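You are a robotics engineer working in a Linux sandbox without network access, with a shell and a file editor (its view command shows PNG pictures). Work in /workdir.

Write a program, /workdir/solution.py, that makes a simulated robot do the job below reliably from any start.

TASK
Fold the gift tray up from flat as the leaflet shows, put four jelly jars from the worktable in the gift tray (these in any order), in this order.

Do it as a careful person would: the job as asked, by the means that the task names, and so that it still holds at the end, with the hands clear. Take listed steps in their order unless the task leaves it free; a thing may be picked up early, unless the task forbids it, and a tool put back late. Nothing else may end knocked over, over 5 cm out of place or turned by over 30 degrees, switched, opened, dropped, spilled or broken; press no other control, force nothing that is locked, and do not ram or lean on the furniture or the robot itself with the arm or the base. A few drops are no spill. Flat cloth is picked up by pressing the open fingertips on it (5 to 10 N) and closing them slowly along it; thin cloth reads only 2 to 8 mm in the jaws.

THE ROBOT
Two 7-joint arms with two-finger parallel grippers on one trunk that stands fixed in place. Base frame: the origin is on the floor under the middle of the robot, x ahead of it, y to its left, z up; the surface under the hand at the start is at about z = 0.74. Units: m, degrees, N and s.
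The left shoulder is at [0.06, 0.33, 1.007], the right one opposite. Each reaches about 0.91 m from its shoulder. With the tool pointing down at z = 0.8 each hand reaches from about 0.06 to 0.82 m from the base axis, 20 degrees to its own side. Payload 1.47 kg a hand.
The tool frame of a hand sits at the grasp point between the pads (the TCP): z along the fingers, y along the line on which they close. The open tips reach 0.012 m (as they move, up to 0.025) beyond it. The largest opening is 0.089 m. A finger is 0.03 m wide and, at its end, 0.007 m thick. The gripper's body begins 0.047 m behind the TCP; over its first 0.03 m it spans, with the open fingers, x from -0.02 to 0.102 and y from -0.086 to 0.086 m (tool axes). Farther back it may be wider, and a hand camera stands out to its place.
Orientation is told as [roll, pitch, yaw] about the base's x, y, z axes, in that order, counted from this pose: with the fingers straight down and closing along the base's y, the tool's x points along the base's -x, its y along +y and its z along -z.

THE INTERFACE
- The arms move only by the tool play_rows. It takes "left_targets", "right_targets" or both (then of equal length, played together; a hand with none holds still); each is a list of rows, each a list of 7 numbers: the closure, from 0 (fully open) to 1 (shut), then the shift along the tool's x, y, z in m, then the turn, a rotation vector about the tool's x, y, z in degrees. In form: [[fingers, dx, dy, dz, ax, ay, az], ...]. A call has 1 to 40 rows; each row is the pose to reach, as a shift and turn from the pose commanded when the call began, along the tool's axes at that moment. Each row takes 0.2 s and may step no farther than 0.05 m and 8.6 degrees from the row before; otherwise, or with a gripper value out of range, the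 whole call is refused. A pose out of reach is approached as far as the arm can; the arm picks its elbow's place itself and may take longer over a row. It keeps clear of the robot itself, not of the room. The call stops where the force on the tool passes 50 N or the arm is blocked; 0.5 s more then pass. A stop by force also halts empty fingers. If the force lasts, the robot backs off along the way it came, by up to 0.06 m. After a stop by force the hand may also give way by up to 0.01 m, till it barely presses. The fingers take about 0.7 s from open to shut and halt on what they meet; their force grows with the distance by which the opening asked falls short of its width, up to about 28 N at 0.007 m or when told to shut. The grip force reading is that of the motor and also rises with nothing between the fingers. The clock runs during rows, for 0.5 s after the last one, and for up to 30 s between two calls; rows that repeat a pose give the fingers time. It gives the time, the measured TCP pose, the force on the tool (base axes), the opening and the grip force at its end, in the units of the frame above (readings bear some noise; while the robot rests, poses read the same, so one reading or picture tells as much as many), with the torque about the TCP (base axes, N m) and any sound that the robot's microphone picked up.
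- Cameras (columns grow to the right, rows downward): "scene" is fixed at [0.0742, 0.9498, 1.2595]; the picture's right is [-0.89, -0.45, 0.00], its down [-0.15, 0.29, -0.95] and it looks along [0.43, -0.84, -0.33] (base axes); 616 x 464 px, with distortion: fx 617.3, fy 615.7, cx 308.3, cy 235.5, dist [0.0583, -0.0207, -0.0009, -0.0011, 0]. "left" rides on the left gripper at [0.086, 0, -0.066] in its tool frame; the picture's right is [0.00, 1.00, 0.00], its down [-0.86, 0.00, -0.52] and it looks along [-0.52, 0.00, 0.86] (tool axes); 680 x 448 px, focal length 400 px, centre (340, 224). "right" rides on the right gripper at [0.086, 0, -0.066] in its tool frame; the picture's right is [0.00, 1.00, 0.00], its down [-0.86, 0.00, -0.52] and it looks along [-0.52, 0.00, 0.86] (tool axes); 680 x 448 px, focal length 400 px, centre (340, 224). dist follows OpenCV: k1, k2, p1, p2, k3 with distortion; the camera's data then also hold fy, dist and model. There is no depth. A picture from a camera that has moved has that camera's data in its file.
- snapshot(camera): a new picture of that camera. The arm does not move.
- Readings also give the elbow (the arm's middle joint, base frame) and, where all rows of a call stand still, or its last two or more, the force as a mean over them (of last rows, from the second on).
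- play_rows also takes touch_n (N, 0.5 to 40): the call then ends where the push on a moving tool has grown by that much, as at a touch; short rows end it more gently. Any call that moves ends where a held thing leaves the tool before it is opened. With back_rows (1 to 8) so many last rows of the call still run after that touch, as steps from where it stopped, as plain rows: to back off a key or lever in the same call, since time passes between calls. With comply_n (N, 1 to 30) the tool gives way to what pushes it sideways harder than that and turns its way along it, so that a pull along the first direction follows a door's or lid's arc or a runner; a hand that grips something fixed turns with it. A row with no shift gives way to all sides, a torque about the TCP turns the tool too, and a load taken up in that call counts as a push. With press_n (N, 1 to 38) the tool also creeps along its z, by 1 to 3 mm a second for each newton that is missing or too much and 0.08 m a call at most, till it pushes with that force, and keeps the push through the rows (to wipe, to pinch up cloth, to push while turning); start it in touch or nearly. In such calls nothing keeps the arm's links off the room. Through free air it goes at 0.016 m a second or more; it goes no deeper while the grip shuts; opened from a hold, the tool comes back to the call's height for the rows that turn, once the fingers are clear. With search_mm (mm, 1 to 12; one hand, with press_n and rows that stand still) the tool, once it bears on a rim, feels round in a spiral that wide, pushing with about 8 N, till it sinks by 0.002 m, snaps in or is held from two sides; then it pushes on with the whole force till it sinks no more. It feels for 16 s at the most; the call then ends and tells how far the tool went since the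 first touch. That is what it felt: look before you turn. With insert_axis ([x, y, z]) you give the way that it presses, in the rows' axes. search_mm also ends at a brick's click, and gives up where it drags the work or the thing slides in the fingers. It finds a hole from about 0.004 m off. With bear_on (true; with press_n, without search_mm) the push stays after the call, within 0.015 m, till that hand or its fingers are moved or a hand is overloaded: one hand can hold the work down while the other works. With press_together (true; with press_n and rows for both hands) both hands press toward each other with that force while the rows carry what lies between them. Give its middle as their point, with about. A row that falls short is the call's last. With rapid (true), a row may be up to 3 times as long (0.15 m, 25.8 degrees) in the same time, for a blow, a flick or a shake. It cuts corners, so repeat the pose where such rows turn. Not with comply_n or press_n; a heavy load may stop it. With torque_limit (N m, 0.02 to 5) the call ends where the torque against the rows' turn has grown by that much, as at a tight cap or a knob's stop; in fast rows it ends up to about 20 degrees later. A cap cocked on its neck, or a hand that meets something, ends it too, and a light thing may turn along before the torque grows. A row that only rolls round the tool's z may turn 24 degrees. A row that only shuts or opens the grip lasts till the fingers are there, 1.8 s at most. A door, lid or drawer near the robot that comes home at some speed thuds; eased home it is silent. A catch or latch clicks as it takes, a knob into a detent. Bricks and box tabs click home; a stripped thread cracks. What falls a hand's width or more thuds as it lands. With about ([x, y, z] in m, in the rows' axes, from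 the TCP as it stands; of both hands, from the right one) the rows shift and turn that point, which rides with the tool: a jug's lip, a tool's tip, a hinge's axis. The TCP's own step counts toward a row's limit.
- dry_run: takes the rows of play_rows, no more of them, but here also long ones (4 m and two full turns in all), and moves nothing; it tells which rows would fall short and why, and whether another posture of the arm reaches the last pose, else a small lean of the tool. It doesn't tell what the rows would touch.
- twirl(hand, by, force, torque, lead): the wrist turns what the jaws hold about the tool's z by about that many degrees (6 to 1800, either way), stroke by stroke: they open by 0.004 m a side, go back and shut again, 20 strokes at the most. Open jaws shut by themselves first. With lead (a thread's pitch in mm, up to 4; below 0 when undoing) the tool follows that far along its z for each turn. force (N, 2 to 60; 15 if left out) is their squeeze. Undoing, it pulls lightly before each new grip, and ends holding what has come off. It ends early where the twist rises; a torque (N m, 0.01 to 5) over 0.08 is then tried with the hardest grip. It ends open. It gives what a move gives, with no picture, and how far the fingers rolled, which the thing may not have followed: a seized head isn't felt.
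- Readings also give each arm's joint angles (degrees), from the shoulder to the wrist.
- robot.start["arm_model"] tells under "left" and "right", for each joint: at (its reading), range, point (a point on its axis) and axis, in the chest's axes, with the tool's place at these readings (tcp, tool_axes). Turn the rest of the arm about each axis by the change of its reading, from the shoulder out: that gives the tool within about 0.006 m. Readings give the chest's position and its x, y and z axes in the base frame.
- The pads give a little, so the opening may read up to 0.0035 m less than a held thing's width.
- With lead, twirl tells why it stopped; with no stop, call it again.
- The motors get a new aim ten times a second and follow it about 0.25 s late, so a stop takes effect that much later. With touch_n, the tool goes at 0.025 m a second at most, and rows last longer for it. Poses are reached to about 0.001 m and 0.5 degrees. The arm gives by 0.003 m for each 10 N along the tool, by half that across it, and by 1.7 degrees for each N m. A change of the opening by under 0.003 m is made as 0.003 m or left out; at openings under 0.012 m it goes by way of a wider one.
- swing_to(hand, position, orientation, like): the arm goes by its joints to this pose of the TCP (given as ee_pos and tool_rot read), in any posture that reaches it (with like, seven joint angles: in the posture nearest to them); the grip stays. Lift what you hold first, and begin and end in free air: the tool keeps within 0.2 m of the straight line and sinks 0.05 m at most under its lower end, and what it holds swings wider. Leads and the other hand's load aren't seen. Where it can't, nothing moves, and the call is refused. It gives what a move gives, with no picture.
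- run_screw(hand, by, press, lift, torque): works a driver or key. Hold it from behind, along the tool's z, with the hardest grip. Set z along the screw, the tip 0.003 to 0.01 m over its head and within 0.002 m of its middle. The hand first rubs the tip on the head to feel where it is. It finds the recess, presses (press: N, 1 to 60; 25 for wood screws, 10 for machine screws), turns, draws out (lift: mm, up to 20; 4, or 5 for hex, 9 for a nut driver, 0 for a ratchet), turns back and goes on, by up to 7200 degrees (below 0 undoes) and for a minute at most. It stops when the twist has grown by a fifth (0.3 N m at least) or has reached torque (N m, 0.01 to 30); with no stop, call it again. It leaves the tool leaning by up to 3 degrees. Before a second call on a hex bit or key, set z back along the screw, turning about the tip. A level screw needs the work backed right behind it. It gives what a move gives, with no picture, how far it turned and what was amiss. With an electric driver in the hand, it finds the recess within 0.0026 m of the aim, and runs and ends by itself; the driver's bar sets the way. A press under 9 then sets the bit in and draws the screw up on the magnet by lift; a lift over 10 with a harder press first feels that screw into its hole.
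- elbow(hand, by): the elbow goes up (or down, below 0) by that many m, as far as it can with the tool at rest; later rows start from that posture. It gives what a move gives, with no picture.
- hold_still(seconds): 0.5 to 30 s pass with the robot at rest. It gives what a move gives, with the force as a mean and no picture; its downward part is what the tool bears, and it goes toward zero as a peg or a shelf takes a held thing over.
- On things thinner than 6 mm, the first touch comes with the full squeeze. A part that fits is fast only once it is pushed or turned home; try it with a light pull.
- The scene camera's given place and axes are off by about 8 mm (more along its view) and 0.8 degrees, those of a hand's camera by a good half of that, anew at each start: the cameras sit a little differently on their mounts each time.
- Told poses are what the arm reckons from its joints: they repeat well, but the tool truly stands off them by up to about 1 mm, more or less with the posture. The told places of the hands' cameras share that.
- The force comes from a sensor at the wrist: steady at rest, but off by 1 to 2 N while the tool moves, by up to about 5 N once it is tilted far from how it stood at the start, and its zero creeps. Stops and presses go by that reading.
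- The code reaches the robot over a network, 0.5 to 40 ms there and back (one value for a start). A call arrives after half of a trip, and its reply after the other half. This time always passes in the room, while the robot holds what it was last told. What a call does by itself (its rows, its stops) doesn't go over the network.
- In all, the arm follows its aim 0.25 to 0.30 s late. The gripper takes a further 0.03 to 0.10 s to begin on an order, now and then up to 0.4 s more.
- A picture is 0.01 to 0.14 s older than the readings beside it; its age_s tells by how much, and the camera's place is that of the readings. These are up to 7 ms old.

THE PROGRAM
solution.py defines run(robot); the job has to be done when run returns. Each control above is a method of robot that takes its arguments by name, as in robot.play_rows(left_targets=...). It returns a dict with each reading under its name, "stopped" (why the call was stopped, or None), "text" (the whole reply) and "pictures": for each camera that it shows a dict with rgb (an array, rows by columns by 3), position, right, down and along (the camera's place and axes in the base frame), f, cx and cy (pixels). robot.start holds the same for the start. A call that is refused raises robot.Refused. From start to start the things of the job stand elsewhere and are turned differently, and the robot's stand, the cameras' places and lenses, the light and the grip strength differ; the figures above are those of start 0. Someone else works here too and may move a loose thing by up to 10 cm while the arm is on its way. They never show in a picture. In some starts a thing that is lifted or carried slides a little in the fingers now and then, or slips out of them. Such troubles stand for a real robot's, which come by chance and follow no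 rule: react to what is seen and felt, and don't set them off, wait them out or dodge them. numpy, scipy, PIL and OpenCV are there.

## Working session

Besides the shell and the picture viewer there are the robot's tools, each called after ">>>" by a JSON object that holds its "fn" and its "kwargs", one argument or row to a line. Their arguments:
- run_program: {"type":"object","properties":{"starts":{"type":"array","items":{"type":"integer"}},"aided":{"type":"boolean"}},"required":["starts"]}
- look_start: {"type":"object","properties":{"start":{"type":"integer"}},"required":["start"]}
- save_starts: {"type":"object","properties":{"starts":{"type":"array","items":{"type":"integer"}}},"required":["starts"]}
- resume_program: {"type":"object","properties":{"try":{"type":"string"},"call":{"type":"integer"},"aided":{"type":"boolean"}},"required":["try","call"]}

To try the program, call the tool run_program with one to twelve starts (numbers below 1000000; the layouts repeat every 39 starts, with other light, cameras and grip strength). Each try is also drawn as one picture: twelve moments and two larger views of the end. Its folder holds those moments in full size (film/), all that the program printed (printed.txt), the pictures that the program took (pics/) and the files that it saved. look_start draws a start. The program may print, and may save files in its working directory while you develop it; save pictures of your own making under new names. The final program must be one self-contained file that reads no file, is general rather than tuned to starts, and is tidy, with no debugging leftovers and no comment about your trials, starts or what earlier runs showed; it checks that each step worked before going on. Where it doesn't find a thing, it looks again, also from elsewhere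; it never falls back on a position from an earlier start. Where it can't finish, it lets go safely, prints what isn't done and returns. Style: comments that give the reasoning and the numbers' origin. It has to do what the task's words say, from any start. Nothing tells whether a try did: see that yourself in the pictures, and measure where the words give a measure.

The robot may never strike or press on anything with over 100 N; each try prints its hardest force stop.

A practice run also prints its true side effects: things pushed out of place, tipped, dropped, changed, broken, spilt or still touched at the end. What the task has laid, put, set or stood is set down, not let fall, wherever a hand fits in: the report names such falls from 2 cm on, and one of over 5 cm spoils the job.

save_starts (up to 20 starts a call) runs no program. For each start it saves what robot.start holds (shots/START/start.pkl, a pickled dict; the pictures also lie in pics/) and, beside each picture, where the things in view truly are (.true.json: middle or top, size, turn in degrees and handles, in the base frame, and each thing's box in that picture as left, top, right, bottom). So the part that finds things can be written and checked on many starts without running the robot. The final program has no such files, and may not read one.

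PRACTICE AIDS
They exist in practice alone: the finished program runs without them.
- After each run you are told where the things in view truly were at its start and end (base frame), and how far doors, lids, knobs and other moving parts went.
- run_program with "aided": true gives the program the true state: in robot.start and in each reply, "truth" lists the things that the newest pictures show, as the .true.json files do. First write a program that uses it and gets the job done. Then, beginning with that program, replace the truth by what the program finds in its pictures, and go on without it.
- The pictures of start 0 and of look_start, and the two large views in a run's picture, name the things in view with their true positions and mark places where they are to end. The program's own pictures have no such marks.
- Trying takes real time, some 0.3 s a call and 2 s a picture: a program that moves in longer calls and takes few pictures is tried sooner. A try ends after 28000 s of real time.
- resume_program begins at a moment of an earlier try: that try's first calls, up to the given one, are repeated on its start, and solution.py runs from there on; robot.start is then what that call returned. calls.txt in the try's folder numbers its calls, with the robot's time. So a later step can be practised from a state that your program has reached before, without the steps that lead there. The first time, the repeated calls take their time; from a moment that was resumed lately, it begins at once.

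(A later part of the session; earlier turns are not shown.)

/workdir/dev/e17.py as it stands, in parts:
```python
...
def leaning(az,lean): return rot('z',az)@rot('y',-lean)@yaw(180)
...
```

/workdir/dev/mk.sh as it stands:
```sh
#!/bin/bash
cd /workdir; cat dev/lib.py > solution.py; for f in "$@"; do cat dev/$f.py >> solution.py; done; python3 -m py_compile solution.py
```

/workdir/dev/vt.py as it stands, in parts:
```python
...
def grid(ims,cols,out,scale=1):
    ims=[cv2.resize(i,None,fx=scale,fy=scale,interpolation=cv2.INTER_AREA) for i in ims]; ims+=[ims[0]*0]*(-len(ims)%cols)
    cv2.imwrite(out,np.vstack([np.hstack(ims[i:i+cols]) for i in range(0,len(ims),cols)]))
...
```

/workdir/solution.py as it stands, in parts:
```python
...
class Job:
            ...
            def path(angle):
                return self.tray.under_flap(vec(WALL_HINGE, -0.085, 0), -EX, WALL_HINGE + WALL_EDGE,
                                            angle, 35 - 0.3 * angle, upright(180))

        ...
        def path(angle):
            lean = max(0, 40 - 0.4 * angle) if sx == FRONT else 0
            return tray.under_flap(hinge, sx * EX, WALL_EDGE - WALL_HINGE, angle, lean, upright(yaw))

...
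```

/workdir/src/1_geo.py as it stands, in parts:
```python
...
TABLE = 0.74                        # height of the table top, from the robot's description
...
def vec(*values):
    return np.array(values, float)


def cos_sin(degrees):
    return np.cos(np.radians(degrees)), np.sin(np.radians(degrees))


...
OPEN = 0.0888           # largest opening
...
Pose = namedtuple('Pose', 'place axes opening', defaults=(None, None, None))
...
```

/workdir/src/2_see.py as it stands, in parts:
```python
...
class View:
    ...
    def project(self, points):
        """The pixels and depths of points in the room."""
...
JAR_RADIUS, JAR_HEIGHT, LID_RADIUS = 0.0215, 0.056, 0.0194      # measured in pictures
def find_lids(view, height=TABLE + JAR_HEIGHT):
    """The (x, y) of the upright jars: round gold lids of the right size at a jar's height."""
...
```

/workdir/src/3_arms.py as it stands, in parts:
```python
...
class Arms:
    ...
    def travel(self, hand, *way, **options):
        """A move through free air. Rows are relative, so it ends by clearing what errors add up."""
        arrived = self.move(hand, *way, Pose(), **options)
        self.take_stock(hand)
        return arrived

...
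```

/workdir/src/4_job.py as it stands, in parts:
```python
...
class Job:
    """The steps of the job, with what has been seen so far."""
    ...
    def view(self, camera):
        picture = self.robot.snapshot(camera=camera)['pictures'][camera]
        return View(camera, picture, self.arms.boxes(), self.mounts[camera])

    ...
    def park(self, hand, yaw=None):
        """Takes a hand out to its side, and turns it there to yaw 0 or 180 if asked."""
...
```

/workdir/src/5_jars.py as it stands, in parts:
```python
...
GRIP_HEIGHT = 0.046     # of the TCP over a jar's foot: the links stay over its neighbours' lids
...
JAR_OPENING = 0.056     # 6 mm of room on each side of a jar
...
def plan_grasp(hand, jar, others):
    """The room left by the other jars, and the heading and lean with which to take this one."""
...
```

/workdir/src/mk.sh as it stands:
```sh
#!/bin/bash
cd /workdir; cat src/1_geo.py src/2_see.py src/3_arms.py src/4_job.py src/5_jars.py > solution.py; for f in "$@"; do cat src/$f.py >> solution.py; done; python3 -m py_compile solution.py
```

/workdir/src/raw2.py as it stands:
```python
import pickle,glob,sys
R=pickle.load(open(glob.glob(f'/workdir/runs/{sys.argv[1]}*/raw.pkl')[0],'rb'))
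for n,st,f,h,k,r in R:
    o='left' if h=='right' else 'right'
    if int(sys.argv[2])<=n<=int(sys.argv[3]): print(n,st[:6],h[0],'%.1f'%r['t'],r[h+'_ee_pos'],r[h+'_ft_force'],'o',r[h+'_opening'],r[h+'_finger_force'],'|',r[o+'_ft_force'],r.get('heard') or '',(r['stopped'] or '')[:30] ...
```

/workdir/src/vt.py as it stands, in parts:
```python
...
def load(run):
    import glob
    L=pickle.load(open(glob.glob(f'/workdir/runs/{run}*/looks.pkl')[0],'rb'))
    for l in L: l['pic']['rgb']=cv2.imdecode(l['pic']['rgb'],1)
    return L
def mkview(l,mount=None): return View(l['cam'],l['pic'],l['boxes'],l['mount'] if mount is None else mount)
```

>>> {"fn": "resume_program", "kwargs": {
  "try": "032_start18",
  "call": 309,
  "aided": true
}}

```text
start 18: the program ran to its end; ended at 981 s after 161 calls; force stops 0; side effects: none; picture: runs/033_start18/film.png
truly, at the start (base frame, m): gift tray middle [0.586, 0.089, 0.742], turned -129.0 degrees; jelly jar middle [0.778, 0.02, 0.768], turned -95.0 degrees; gift tray inside top [0.589, 0.086, 0.743], turned -129.0 degrees; jelly jar middle [0.772, 0.187, 0.768], turned -71.0 degrees; jelly jar middle [0.767, -0.117, 0.768], turned -114.0 degrees; jelly jar middle [0.784, 0.094, 0.768], turned -106.0 degrees; gift tray front wall middle [0.514, 0.147, 0.742], turned to -0.0 degrees (shut 90.0, open 0.0); gift tray left front ear middle [0.599, 0.251, 0.742], turned to 0.0 degrees (shut 90.0, open 0.0); gift tray right inner wall middle [0.464, -0.062, 0.742], turned to 0.0 degrees (shut 90.0, open 0.0); gift tray right wall top middle [0.482, -0.039, 0.742], turned to -0.0 degrees (shut 90.0, open 0.0); gift tray left outer wall middle [0.671, 0.193, 0.741], turned to -0.0 degrees (shut 90.0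, open 0.0); gift tray right front ear middle [0.43, 0.042, 0.742], turned to 0.0 degrees (shut 90.0, open 0.0); gift tray left wall top middle [0.69, 0.217, 0.741], turned to 0.0 degrees (shut 90.0, open 0.0); gift tray right outer wall middle [0.501, -0.016, 0.742], turned to 0.0 degrees (shut 90.0, open 0.0); gift tray right back ear middle [0.573, -0.074, 0.741], turned to 0.0 degrees (shut 90.0, open 0.0); gift tray left inner wall middle [0.708, 0.239, 0.741], turned to 0.0 degrees (shut 90.0, open 0.0)
truly, at the end (base frame, m): gift tray middle [0.524, 0.009, 0.741], turned -91.0 degrees; jelly jar middle [0.547, 0.053, 0.771], turned -121.0 degrees; gift tray inside top [0.528, 0.009, 0.743], turned -91.0 degrees; jelly jar middle [0.543, -0.035, 0.771], turned -66.0 degrees; jelly jar middle [0.497, 0.054, 0.771], turned -88.0 degrees; jelly jar middle [0.495, -0.033, 0.771], turned -101.0 degrees; gift tray front wall middle [0.457, 0.01, 0.768], turned to 89.4 degrees (shut 90.0, open 0.0); gift tray left wall top middle [0.525, 0.114, 0.794], turned to 93.5 degrees (shut 90.0, open 0.0); gift tray right wall top middle [0.522, -0.097, 0.794], turned to 94.1 degrees (shut 90.0, open 0.0); gift tray left front ear middle [0.488, 0.114, 0.767], turned to 89.6 degrees (shut 90.0, open 0.0); gift tray back wall middle [0.59, 0.008, 0.768], turned to 89.4 degrees (shut 90.0, open 0.0); gift tray left inner wall middle [0.525, 0.11, 0.768], turned to 85.8 degrees (shut 90.0, open 0.0); gift tray right inner wall middle [0.522, -0.093, 0.768], turned to 85.1 degrees (shut 90.0, open 0.0); gift tray left outer wall middle [0.525, 0.117, 0.768], turned to 89.5 degrees (shut 90.0, open 0.0); gift tray right outer wall middle [0.522, -0.1, 0.768], turned to 89.5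 degrees (shut 90.0, open 0.0); gift tray left back ear middle [0.562, 0.113, 0.767], turned to 89.6 degrees (shut 90.0, open 0.0)
truly, parts that move: gift tray front wall turns from 90 (shut) to 0 (open) degrees: -0 at the start, -0 to 155 on the way, 89.4 at the end; gift tray left front ear turns from 90 (shut) to 0 (open) degrees: 0 at the start, -59.8 to 148.7 on the way, 89.6 at the end; gift tray right inner wall turns from 90 (shut) to 0 (open) degrees: 0 at the start, 0 to 100 on the way, 85.1 at the end; gift tray right wall top turns from 90 (shut) to 0 (open) degrees: -0 at the start, -0 to 99.1 on the way, 94.1 at the end; gift tray left outer wall turns from 90 (shut) to 0 (open) degrees: -0 at the start, -0 to 90.5 on the way, 89.5 at the end; gift tray right front ear turns from 90 (shut) to 0 (open) degrees: 0 at the start, -59.8 to 149.2 on the way, 89.6 at the end; gift tray left wall top turns from 90 (shut) to 0 (open) degrees: 0 at the start, 0 to 98.6 on the way, 93.5 at the end; gift tray right outer wall turns from 90 (shut) to 0 (open) degrees: 0 at the start, 0 to 90.5 on the way, 89.5 at the end
   . 311 r 0.94/411 sb32 y9 t1.0(+0 +0 +0.0) w-87 e--89 e-+90 w+91 e+-88 e++90 o-53 t-46/48 i-2 o+90 t+94 i+86
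  heard 322 click, click
roll_end['right'] 311-325 t=751 ->True o0.0271
press_tabs['right'] 325-330 t=759 ->None o0.0000
   . 332 r 0.94/290 sb32 y9 t1.1(+0 +0 +0.1) w-88 e--89 e-+90 w+91 e+-88 e++90 o-89 t-0/94 i-106/85 o+90 t+94 i+86
fold_end['right'] 309-332 t=760 ->None sb32 y9 t1.1(+0 +0 +0.1) w-88 e--89 e-+90 w+91 e+-88 e++90 o-90 t-93 i-87 o+90 t+94 i+86
   . 338 l 0.83/337 sb30 y10 t1.0(-0 +1 -0.0) w-90 e--89 e-+90 w+89 e+-88 e++90 o-90 t-94 i-88/85 o+90 t+94 i+87
  ! 343 slide l [] in row 3 (left hand): the held thing left the tool; the comman [-0.2, 0.0, -0.5]
   . 346 l 0.82/324 sb101 y10 t-0.9(-1 +1 +0.1) w-91 e--89 e-+90 w+88 e+-88 e++90 o-90 t-94 i-88/85 o+90 t+95 i+88/86
look_into_tray 347 []
survey 350 [[0.777, 0.023], [0.782, 0.096], [0.772, 0.188], [0.766, -0.113]]
survey 353 [[0.766, -0.116], [0.778, 0.02]]
pick['right'] 357-365 t=825 ->28.0 o0.0396
look_into_tray 369 [[0.024, 0.044]]
pick['left'] 372-376 t=842 ->None o0.0556
survey 378 [[0.777, 0.023], [0.782, 0.096], [0.772, 0.188]]
survey 381 [[0.778, 0.021]]
pick['left'] 384-388 t=858 ->None o0.0556
survey 390 [[0.777, 0.023], [0.783, 0.096], [0.772, 0.189], [0.783, -0.176]]
survey 393 [[0.778, 0.02], [0.784, 0.092]]
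pick['left'] 396-404 t=883 ->28.0 o0.0396
look_into_tray 408 [[0.021, -0.043], [0.025, 0.044]]
pick['left'] 410-418 t=903 ->28.0 o0.0400
look_into_tray 422 [[-0.025, 0.044], [0.021, -0.043], [0.024, 0.044]]
pick['right'] 425-427 t=918 ->None o0.0888
survey 428 [[0.783, 0.096], [0.82, -0.178]]
survey 431 [[0.783, 0.093]]
  ! 443 pick l [] in row 2 (left hand): the held thing left the tool; the comman [-1.0, -0.7, -0.6]
pick['left'] 435-443 t=942 ->28.0 o0.0000
look_into_tray 446 [[-0.025, 0.044], [0.021, -0.043], [0.024, 0.044]]
survey 449 [[0.783, 0.096], [0.82, -0.178]]
survey 452 [[0.784, 0.094]]
pick['left'] 455-463 t=970 ->28.0 o0.0396
look_into_tray 467 [[-0.026, -0.042], [-0.025, 0.044], [0.021, -0.043], [0.024, 0.044]]
END 470 calls
```

```bash
cd /workdir && ls -l --time-style=full-iso runs/033*/ | awk '{print $7,$9}'; for r in runs/02[6-9]* runs/03*; do echo $r $(stat -c %y $r/solution.py | cut -c6-19) $(stat -c %y $r/printed.txt | cut -c6-19); done; ls -l --time-style=full-iso runs/033*/pics | awk '{print $7,$9}' | grep png | sed -n '1p;$p'; python3 src/raw2.py 033 318 324;  python3 src/raw2.py 033 340 345; python3 src/raw2.py 033 440 445
```

```text
 
00:00:00.000000000 calls.txt
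03:41:44.308735858 film
00:00:00.000000000 film.png
03:40:31.412739132 looks.pkl
03:40:27.708384678 pics
03:40:31.415356417 printed.txt
03:40:31.415356417 raw.pkl
02:32:19.265594383 solution.py
runs/026_start0 12-28 20:41:23 12-28 20:57:15
runs/027_start0 12-28 21:06:02 12-28 21:25:02
runs/028_start0 12-28 22:03:09 12-28 22:08:17
runs/029_start0 12-28 22:30:02 12-28 22:35:48
runs/030_start0 12-28 22:39:06 12-28 23:09:47
runs/031_start18 12-28 23:14:17 12-29 00:09:39
runs/032_start18 12-29 00:17:21 12-29 01:37:56
runs/033_start18 12-29 02:32:19 12-29 03:40:31
00:00:00.000000000 356_right.png
00:00:00.000000000 519_left.png
318 roll_e r 740.9 [0.4557, -0.0855, 0.7892] [0.6, 1.3, 2.8] o 0.036 0.9 | [-2.5, 1.6, 18.1]  
319 roll_e r 741.9 [0.4555, -0.0867, 0.7765] [1.0, 2.2, 2.0] o 0.0324 1.0 | [-2.3, 1.4, 17.6]  
320 roll_e r 742.6 [0.4556, -0.0891, 0.7752] [-0.4, 2.3, 6.8] o 0.0256 8.4 | [-2.3, 1.5, 17.7]  
321 roll_e r 743.6 [0.4557, -0.091, 0.7755] [0.2, 3.7, 5.7] o 0.0216 14.8 | [-2.1, 1.1, 17.2]  
322 roll_e r 745.0 [0.4559, -0.0969, 0.7734] [0.8, 1.4, 2.1] o 0.0096 1.3 | [-2.2, 1.4, 17.0] click, click 
323 roll_e r 748.3 [0.4556, -0.0966, 0.7729] [0.3, -2.1, 2.3] o 0.0092 25.9 | [-2.1, 1.3, 17.3]  
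324 roll_e r 749.9 [0.4552, -0.0967, 0.773] [0.6, 0.4, 0.4] o 0.0271 0.1 | [-2.3, 1.4, 17.5]  
340 land l 783.3 [0.4667, 0.0101, 0.7567] [-0.3, 0.1, -0.2] o 0.0888 0.1 | [0.7, 0.4, 0.2]  
341 slide l 784.5 [0.4674, 0.0096, 0.7548] [-3.2, 0.4, 8.6] o 0.0892 0.8 | [0.7, 0.6, 0.2]  
342 slide l 787.8 [0.5426, 0.0089, 0.7536] [-3.3, 0.0, 6.2] o 0.09 3.4 | [0.7, 0.8, 0.5]  
343 slide l 788.7 [0.5424, 0.0104, 0.7789] [-0.2, 0.0, -0.5] o 0.0888 0.1 | [0.7, 0.7, 0.4]  stopped in row 3 (left hand): 
344 slide l 790.6 [0.5424, 0.0113, 0.8317] [-0.6, -0.4, -0.3] o 0.0888 0.0 | [0.7, 0.4, 0.6]  
345 slide l 792.0 [0.5454, 0.0103, 0.9422] [-0.4, -0.2, -0.2] o 0.0888 0.1 | [1.0, 0.5, 0.4]  
440 pick l 936.6 [0.7853, 0.0947, 0.8277] [-0.5, -0.5, -0.3] o 0.0559 0.0 | [0.7, 0.5, 0.2]  
441 pick l 939.5 [0.7848, 0.0945, 0.7856] [-0.9, -0.4, -0.1] o 0.0559 0.0 | [0.5, 0.4, 0.4]  
442 pick l 940.7 [0.7851, 0.0949, 0.7858] [-0.8, -0.7, -0.1] o 0.0396 27.8 | [0.8, 0.3, 0.4]  
443 pick l 941.8 [0.785, 0.0953, 0.8614] [-1.0, -0.7, -0.6] o 0.0 20.5 | [0.5, 0.6, 0.2]  stopped in row 2 (left hand): 
444  l 944.1 [0.4952, -0.0333, 0.8611] [-0.5, -0.8, -0.2] o 0.0 21.1 | [0.9, 0.2, 0.2]  
445 put_do l 945.4 [0.4959, -0.0323, 0.8608] [-0.6, -0.4, -0.3] o 0.0559 0.1 | [0.9, 0.2, 0.1]  
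```

View /workdir/runs/033_start18/film.png

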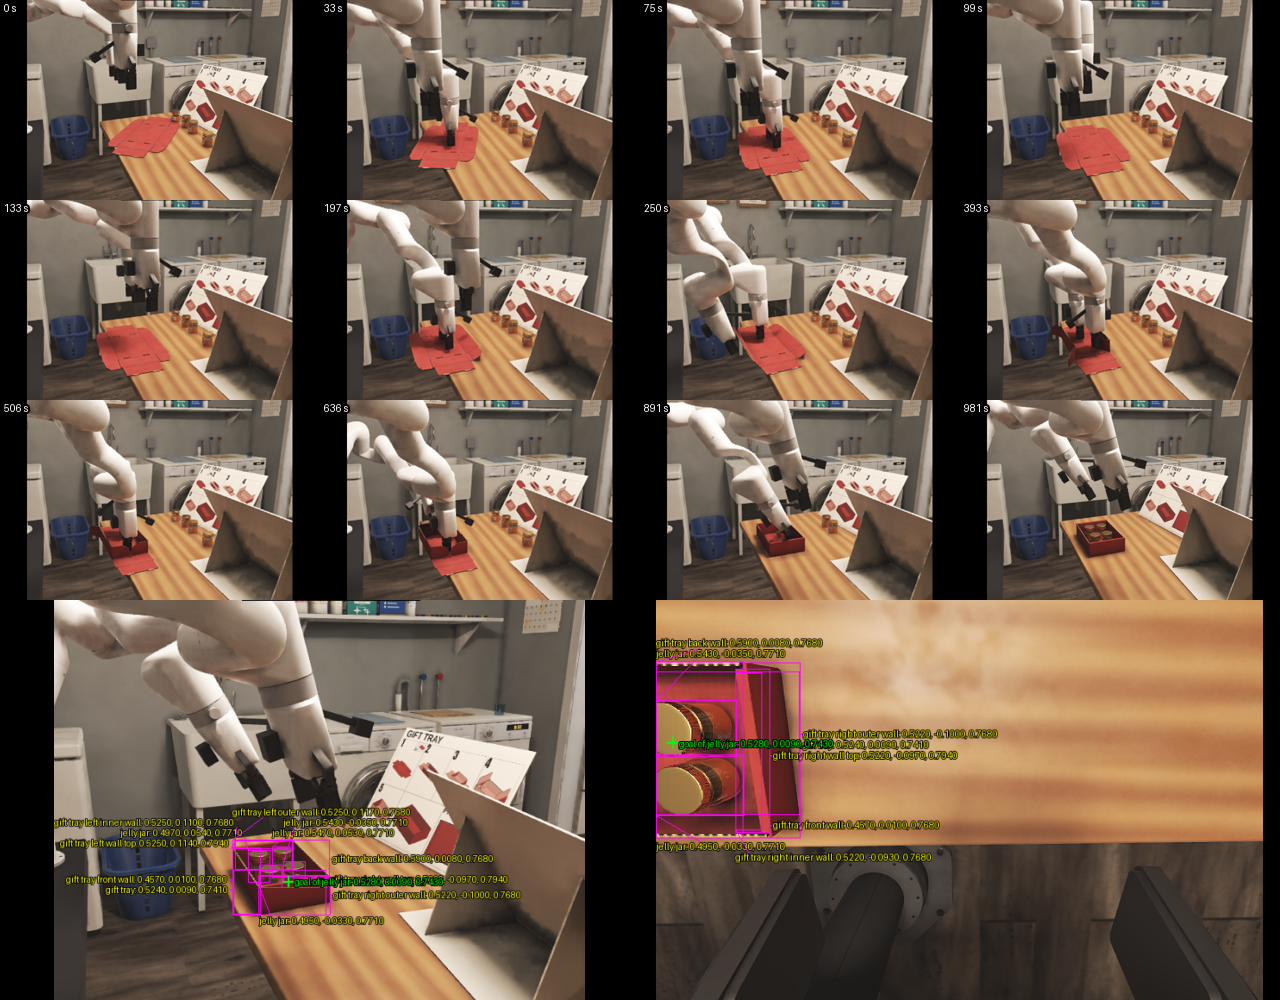

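```bash
cd /workdir && cat > dev/v1.py <<'E'
exec(open('/workdir/src/vt.py').read())
L=load('033')
ims=[]
for l in L:
    if l['tag'] in ('pick','survey'):
        v=mkview(l); lids=find_lids(v)
        tj=[np.array(t['centre'][:2]) for t in l['things'] if t['name'].startswith('jelly')]
        print(l['call'],l['tag'],l['cam'],[ (np.round(a,3).tolist(), np.round((a-min(tj,key=lambda t:np.linalg.norm(t-a)))*1000).tolist()) for a in lids])
        if l['call'] in (374,376,388,427,429,400):
            im=l['pic']['rgb'][...,::-1].copy()
            for a in lids:
                p=v.project(np.array([[a[0]+LID_RADIUS*np.cos(t),a[1]+LID_RADIUS*np.sin(t),TABLE+JAR_HEIGHT] for t in np.linspace(0,6.28,20)]))[0]
                cv2.polylines(im,[p.astype('i4')],True,(0,255,0),1)
            ims.append(im)
grid(ims[:6],3,'dev/a.png',.75)
E
python3 dev/v1.py
```

```text
352 survey left [([0.777, 0.023], [-1.0, 3.0]), ([0.782, 0.096], [-2.0, 2.0]), ([0.772, 0.188], [-0.0, 1.0]), ([0.766, -0.113], [-1.0, 4.0])]
355 survey right [([0.766, -0.116], [-1.0, 1.0]), ([0.778, 0.02], [-0.0, -0.0])]
359 pick right [([0.767, -0.116], [-0.0, 1.0]), ([0.778, 0.02], [-0.0, 0.0])]
361 pick right [([0.768, -0.116], [1.0, 1.0])]
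374 pick left [([0.772, 0.189], [-0.0, 2.0]), ([0.783, 0.096], [-1.0, 2.0]), ([0.777, 0.025], [-1.0, 5.0])]
376 pick left [([0.783, 0.097], [-1.0, 3.0])]
380 survey left [([0.777, 0.023], [-1.0, 3.0]), ([0.782, 0.096], [-2.0, 2.0]), ([0.772, 0.188], [-0.0, 1.0])]
383 survey right [([0.778, 0.021], [-0.0, 1.0])]
386 pick left [([0.772, 0.189], [-0.0, 2.0]), ([0.783, 0.097], [-1.0, 3.0]), ([0.777, 0.025], [-1.0, 5.0])]
388 pick left [([0.783, 0.097], [-1.0, 3.0])]
392 survey left [([0.777, 0.023], [-1.0, 3.0]), ([0.783, 0.096], [-1.0, 2.0]), ([0.772, 0.189], [-0.0, 2.0]), ([0.783, -0.176], [5.0, -196.0])]
395 survey right [([0.778, 0.02], [-0.0, 0.0]), ([0.784, 0.092], [-0.0, -2.0])]
398 pick left [([0.772, 0.189], [-0.0, 2.0]), ([0.783, 0.096], [-1.0, 2.0]), ([0.777, 0.025], [-1.0, 5.0])]
400 pick left [([0.783, 0.097], [-1.0, 3.0]), ([0.776, 0.188], [4.0, 1.0])]
412 pick left [([0.777, 0.021], [-1.0, 1.0]), ([0.783, 0.094], [-1.0, 0.0])]
414 pick left [([0.778, 0.021], [0.0, 1.0]), ([0.784, 0.095], [0.0, 1.0])]
427 pick right []
430 survey left [([0.783, 0.096], [-1.0, 2.0]), ([0.82, -0.178], [36.0, -272.0])]
433 survey right [([0.783, 0.093], [-1.0, -1.0])]
437 pick left [([0.783, 0.095], [-1.0, 1.0])]
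439 pick left [([0.785, 0.094], [1.0, 0.0])]
451 survey left [([0.783, 0.096], [-1.0, 2.0]), ([0.82, -0.178], [36.0, -272.0])]
454 survey right [([0.784, 0.094], [0.0, 0.0])]
457 pick left [([0.784, 0.096], [0.0, 2.0])]
459 pick left [([0.786, 0.096], [2.0, 2.0])]
```

View /workdir/dev/a.png

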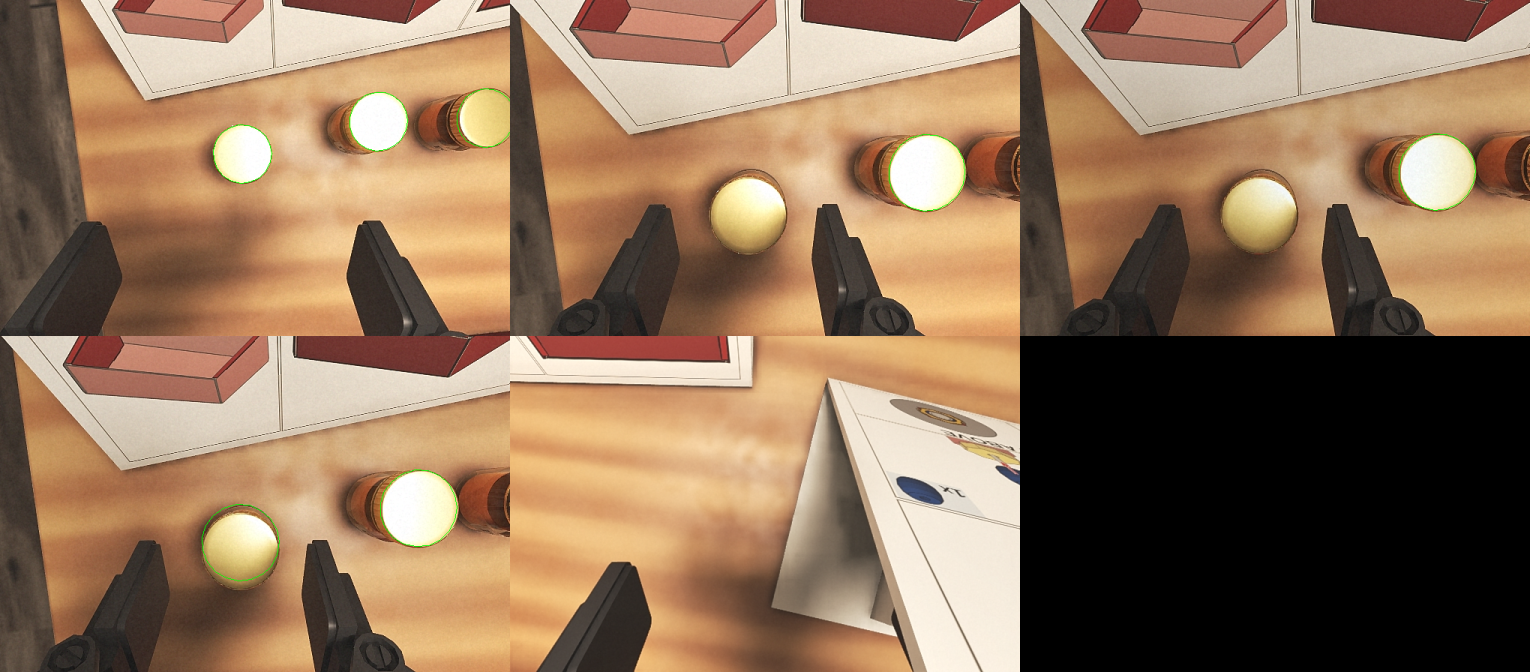

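```bash
cd /workdir && python3 - <<'E'
import glob,os
for r in sorted(glob.glob('runs/0*'))[8:]:
    try:
        c=open(r+'/calls.txt').read().strip().split('\n'); dt=os.path.getmtime(r+'/printed.txt')-os.path.getmtime(r+'/solution.py')
        print(r[5:],len(c),'calls',sum('snapshot' in x for x in c),'pics sim',c[-1].split()[1],'real %.0f'%dt)
    except Exception as e: print(r,e)
E
ls shots/0 shots/0/pics; nproc; free -g | head -2; cat src/t_lid.py | head -30
```

```text
011_start0 26 calls 4 pics sim 29.6 real 237
012_start0 57 calls 4 pics sim 79.4 real 501
013_start0 91 calls 6 pics sim 126.1 real 710
014_start0 51 calls 7 pics sim 81.4 real 428
015_start0 76 calls 8 pics sim 224.8 real 924
016_start0 76 calls 22 pics sim 132.5 real 610
017_start0 109 calls 36 pics sim 211.2 real 864
018_start0 135 calls 48 pics sim 233.7 real 809
019_start0 137 calls 48 pics sim 257.1 real 194
020_start0 166 calls 62 pics sim 279.4 real 304
021_start0 79 calls 25 pics sim 135.0 real 517
022_start0 140 calls 52 pics sim 278.3 real 1049
023_start0 114 calls 36 pics sim 239.5 real 1081
024_start0 158 calls 52 pics sim 299.9 real 1281
025_start0 175 calls 59 pics sim 310.6 real 1385
026_start0 276 calls 92 pics sim 493.5 real 952
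027_start0 356 calls 122 pics sim 585.6 real 1139
028_start0 58 calls 26 pics sim 84.8 real 308
029_start0 70 calls 34 pics sim 96.2 real 346
030_start0 262 calls 48 pics sim 443.0 real 1841
031_start18 288 calls 64 pics sim 649.5 real 3322
032_start18 434 calls 60 pics sim 933.4 real 4835
033_start18 470 calls 87 pics sim 981.1 real 4092
shots/0:
pics
start.pkl

shots/0/pics:
000_left.json
000_left.png
000_left.true.json
000_right.json
000_right.png
000_right.true.json
000_scene.json
000_scene.png
000_scene.true.json
2
               total        used        free      shared  buff/cache   available
Mem:               3           0           3           0           0           3
exec(open('/workdir/src/vt.py').read())
L=pickle.load(open('runs/027_start0/looks.pkl','rb'))
M={'left':vec(-2.0081,-4.072,-2.5209,3.4254,-1.7061,0.3165)/1000,'right':vec(-2.8609,1.668,-2.6595,13.6489,-4.026,-5.2693)/1000}
for l in L:
    if l['tag'] in('at','held','over'): continue
    v=View(l['cam'],l['pic'],boxes(l['last']),M[l['cam']]); J=np.array([x['centre'] for x in l['things'] if x['name']=='jelly jar']); t=time.time()
    P=find_lids(v); n=v.inside(v.project(J+vec(0,0,.028))[0],20).sum()
    print(l['tag'],l['cam'][0],n,[np.round(1000*(p-J[np.linalg.norm(J[:,:2]-p,axis=1).argmin(),:2]),1).tolist() for p in P],'%.1fs'%(time.time()-t))
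l=L[4]; v=View(l['cam'],l['pic'],boxes(l['last']),M[l['cam']])
for x in l['things']:
    if x['name']=='jelly jar':
        r=np.arange(0.015,0.025,0.0005); a=np.radians(np.arange(0,360,10)); P=vec(*x['centre'][:2],.796)+r[:,None,None]*np.c_[np.cos(a),np.sin(a),0*a]
        uv=v.project(P)[0].astype('f4'); g=cv2.remap(v.logs,uv,None,cv2.INTER_LINEAR); print(np.round(np.median(g[...,1]-g[...,0],1),2)); print(np.round(np.median(g[...,1],1),1))
```

```bash
cd /workdir && cat > src/x1.py <<'E'

def _run(robot):
    job=Job(robot); arms=job.arms
    J=sorted([vec(*t['centre'][:2]) for t in THINGS if t['name']=='jelly jar'],key=lambda j:-j[1])
    job.edge=(min(j[0] for j in J)-.33,0)
    job.park('left',180); arms.travel('right',Pose(vec(.35,-.3,1.05)))
    STAGE[0]='survey'
    for y in (-.09,.03,.15):
        arms.travel('left', Pose(vec(job.edge[0] + 0.2, y, TABLE + 0.25), leaning(0, 48), OPEN)); job.view('left')
    STAGE[0]='pick'
    for jar in J[:2]:
        _,heading,lean=plan_grasp('left',jar,[j for j in J if j is not jar])
        for back,height in ((.03,.09),):
            arms.travel('left', Pose(vec(*jar, TABLE + GRIP_HEIGHT + height) - back * vec(*cos_sin(heading), 0), leaning(heading, lean), JAR_OPENING)); job.view('left')
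E
src/mk.sh dbg x1
```

```text
(no output)
```

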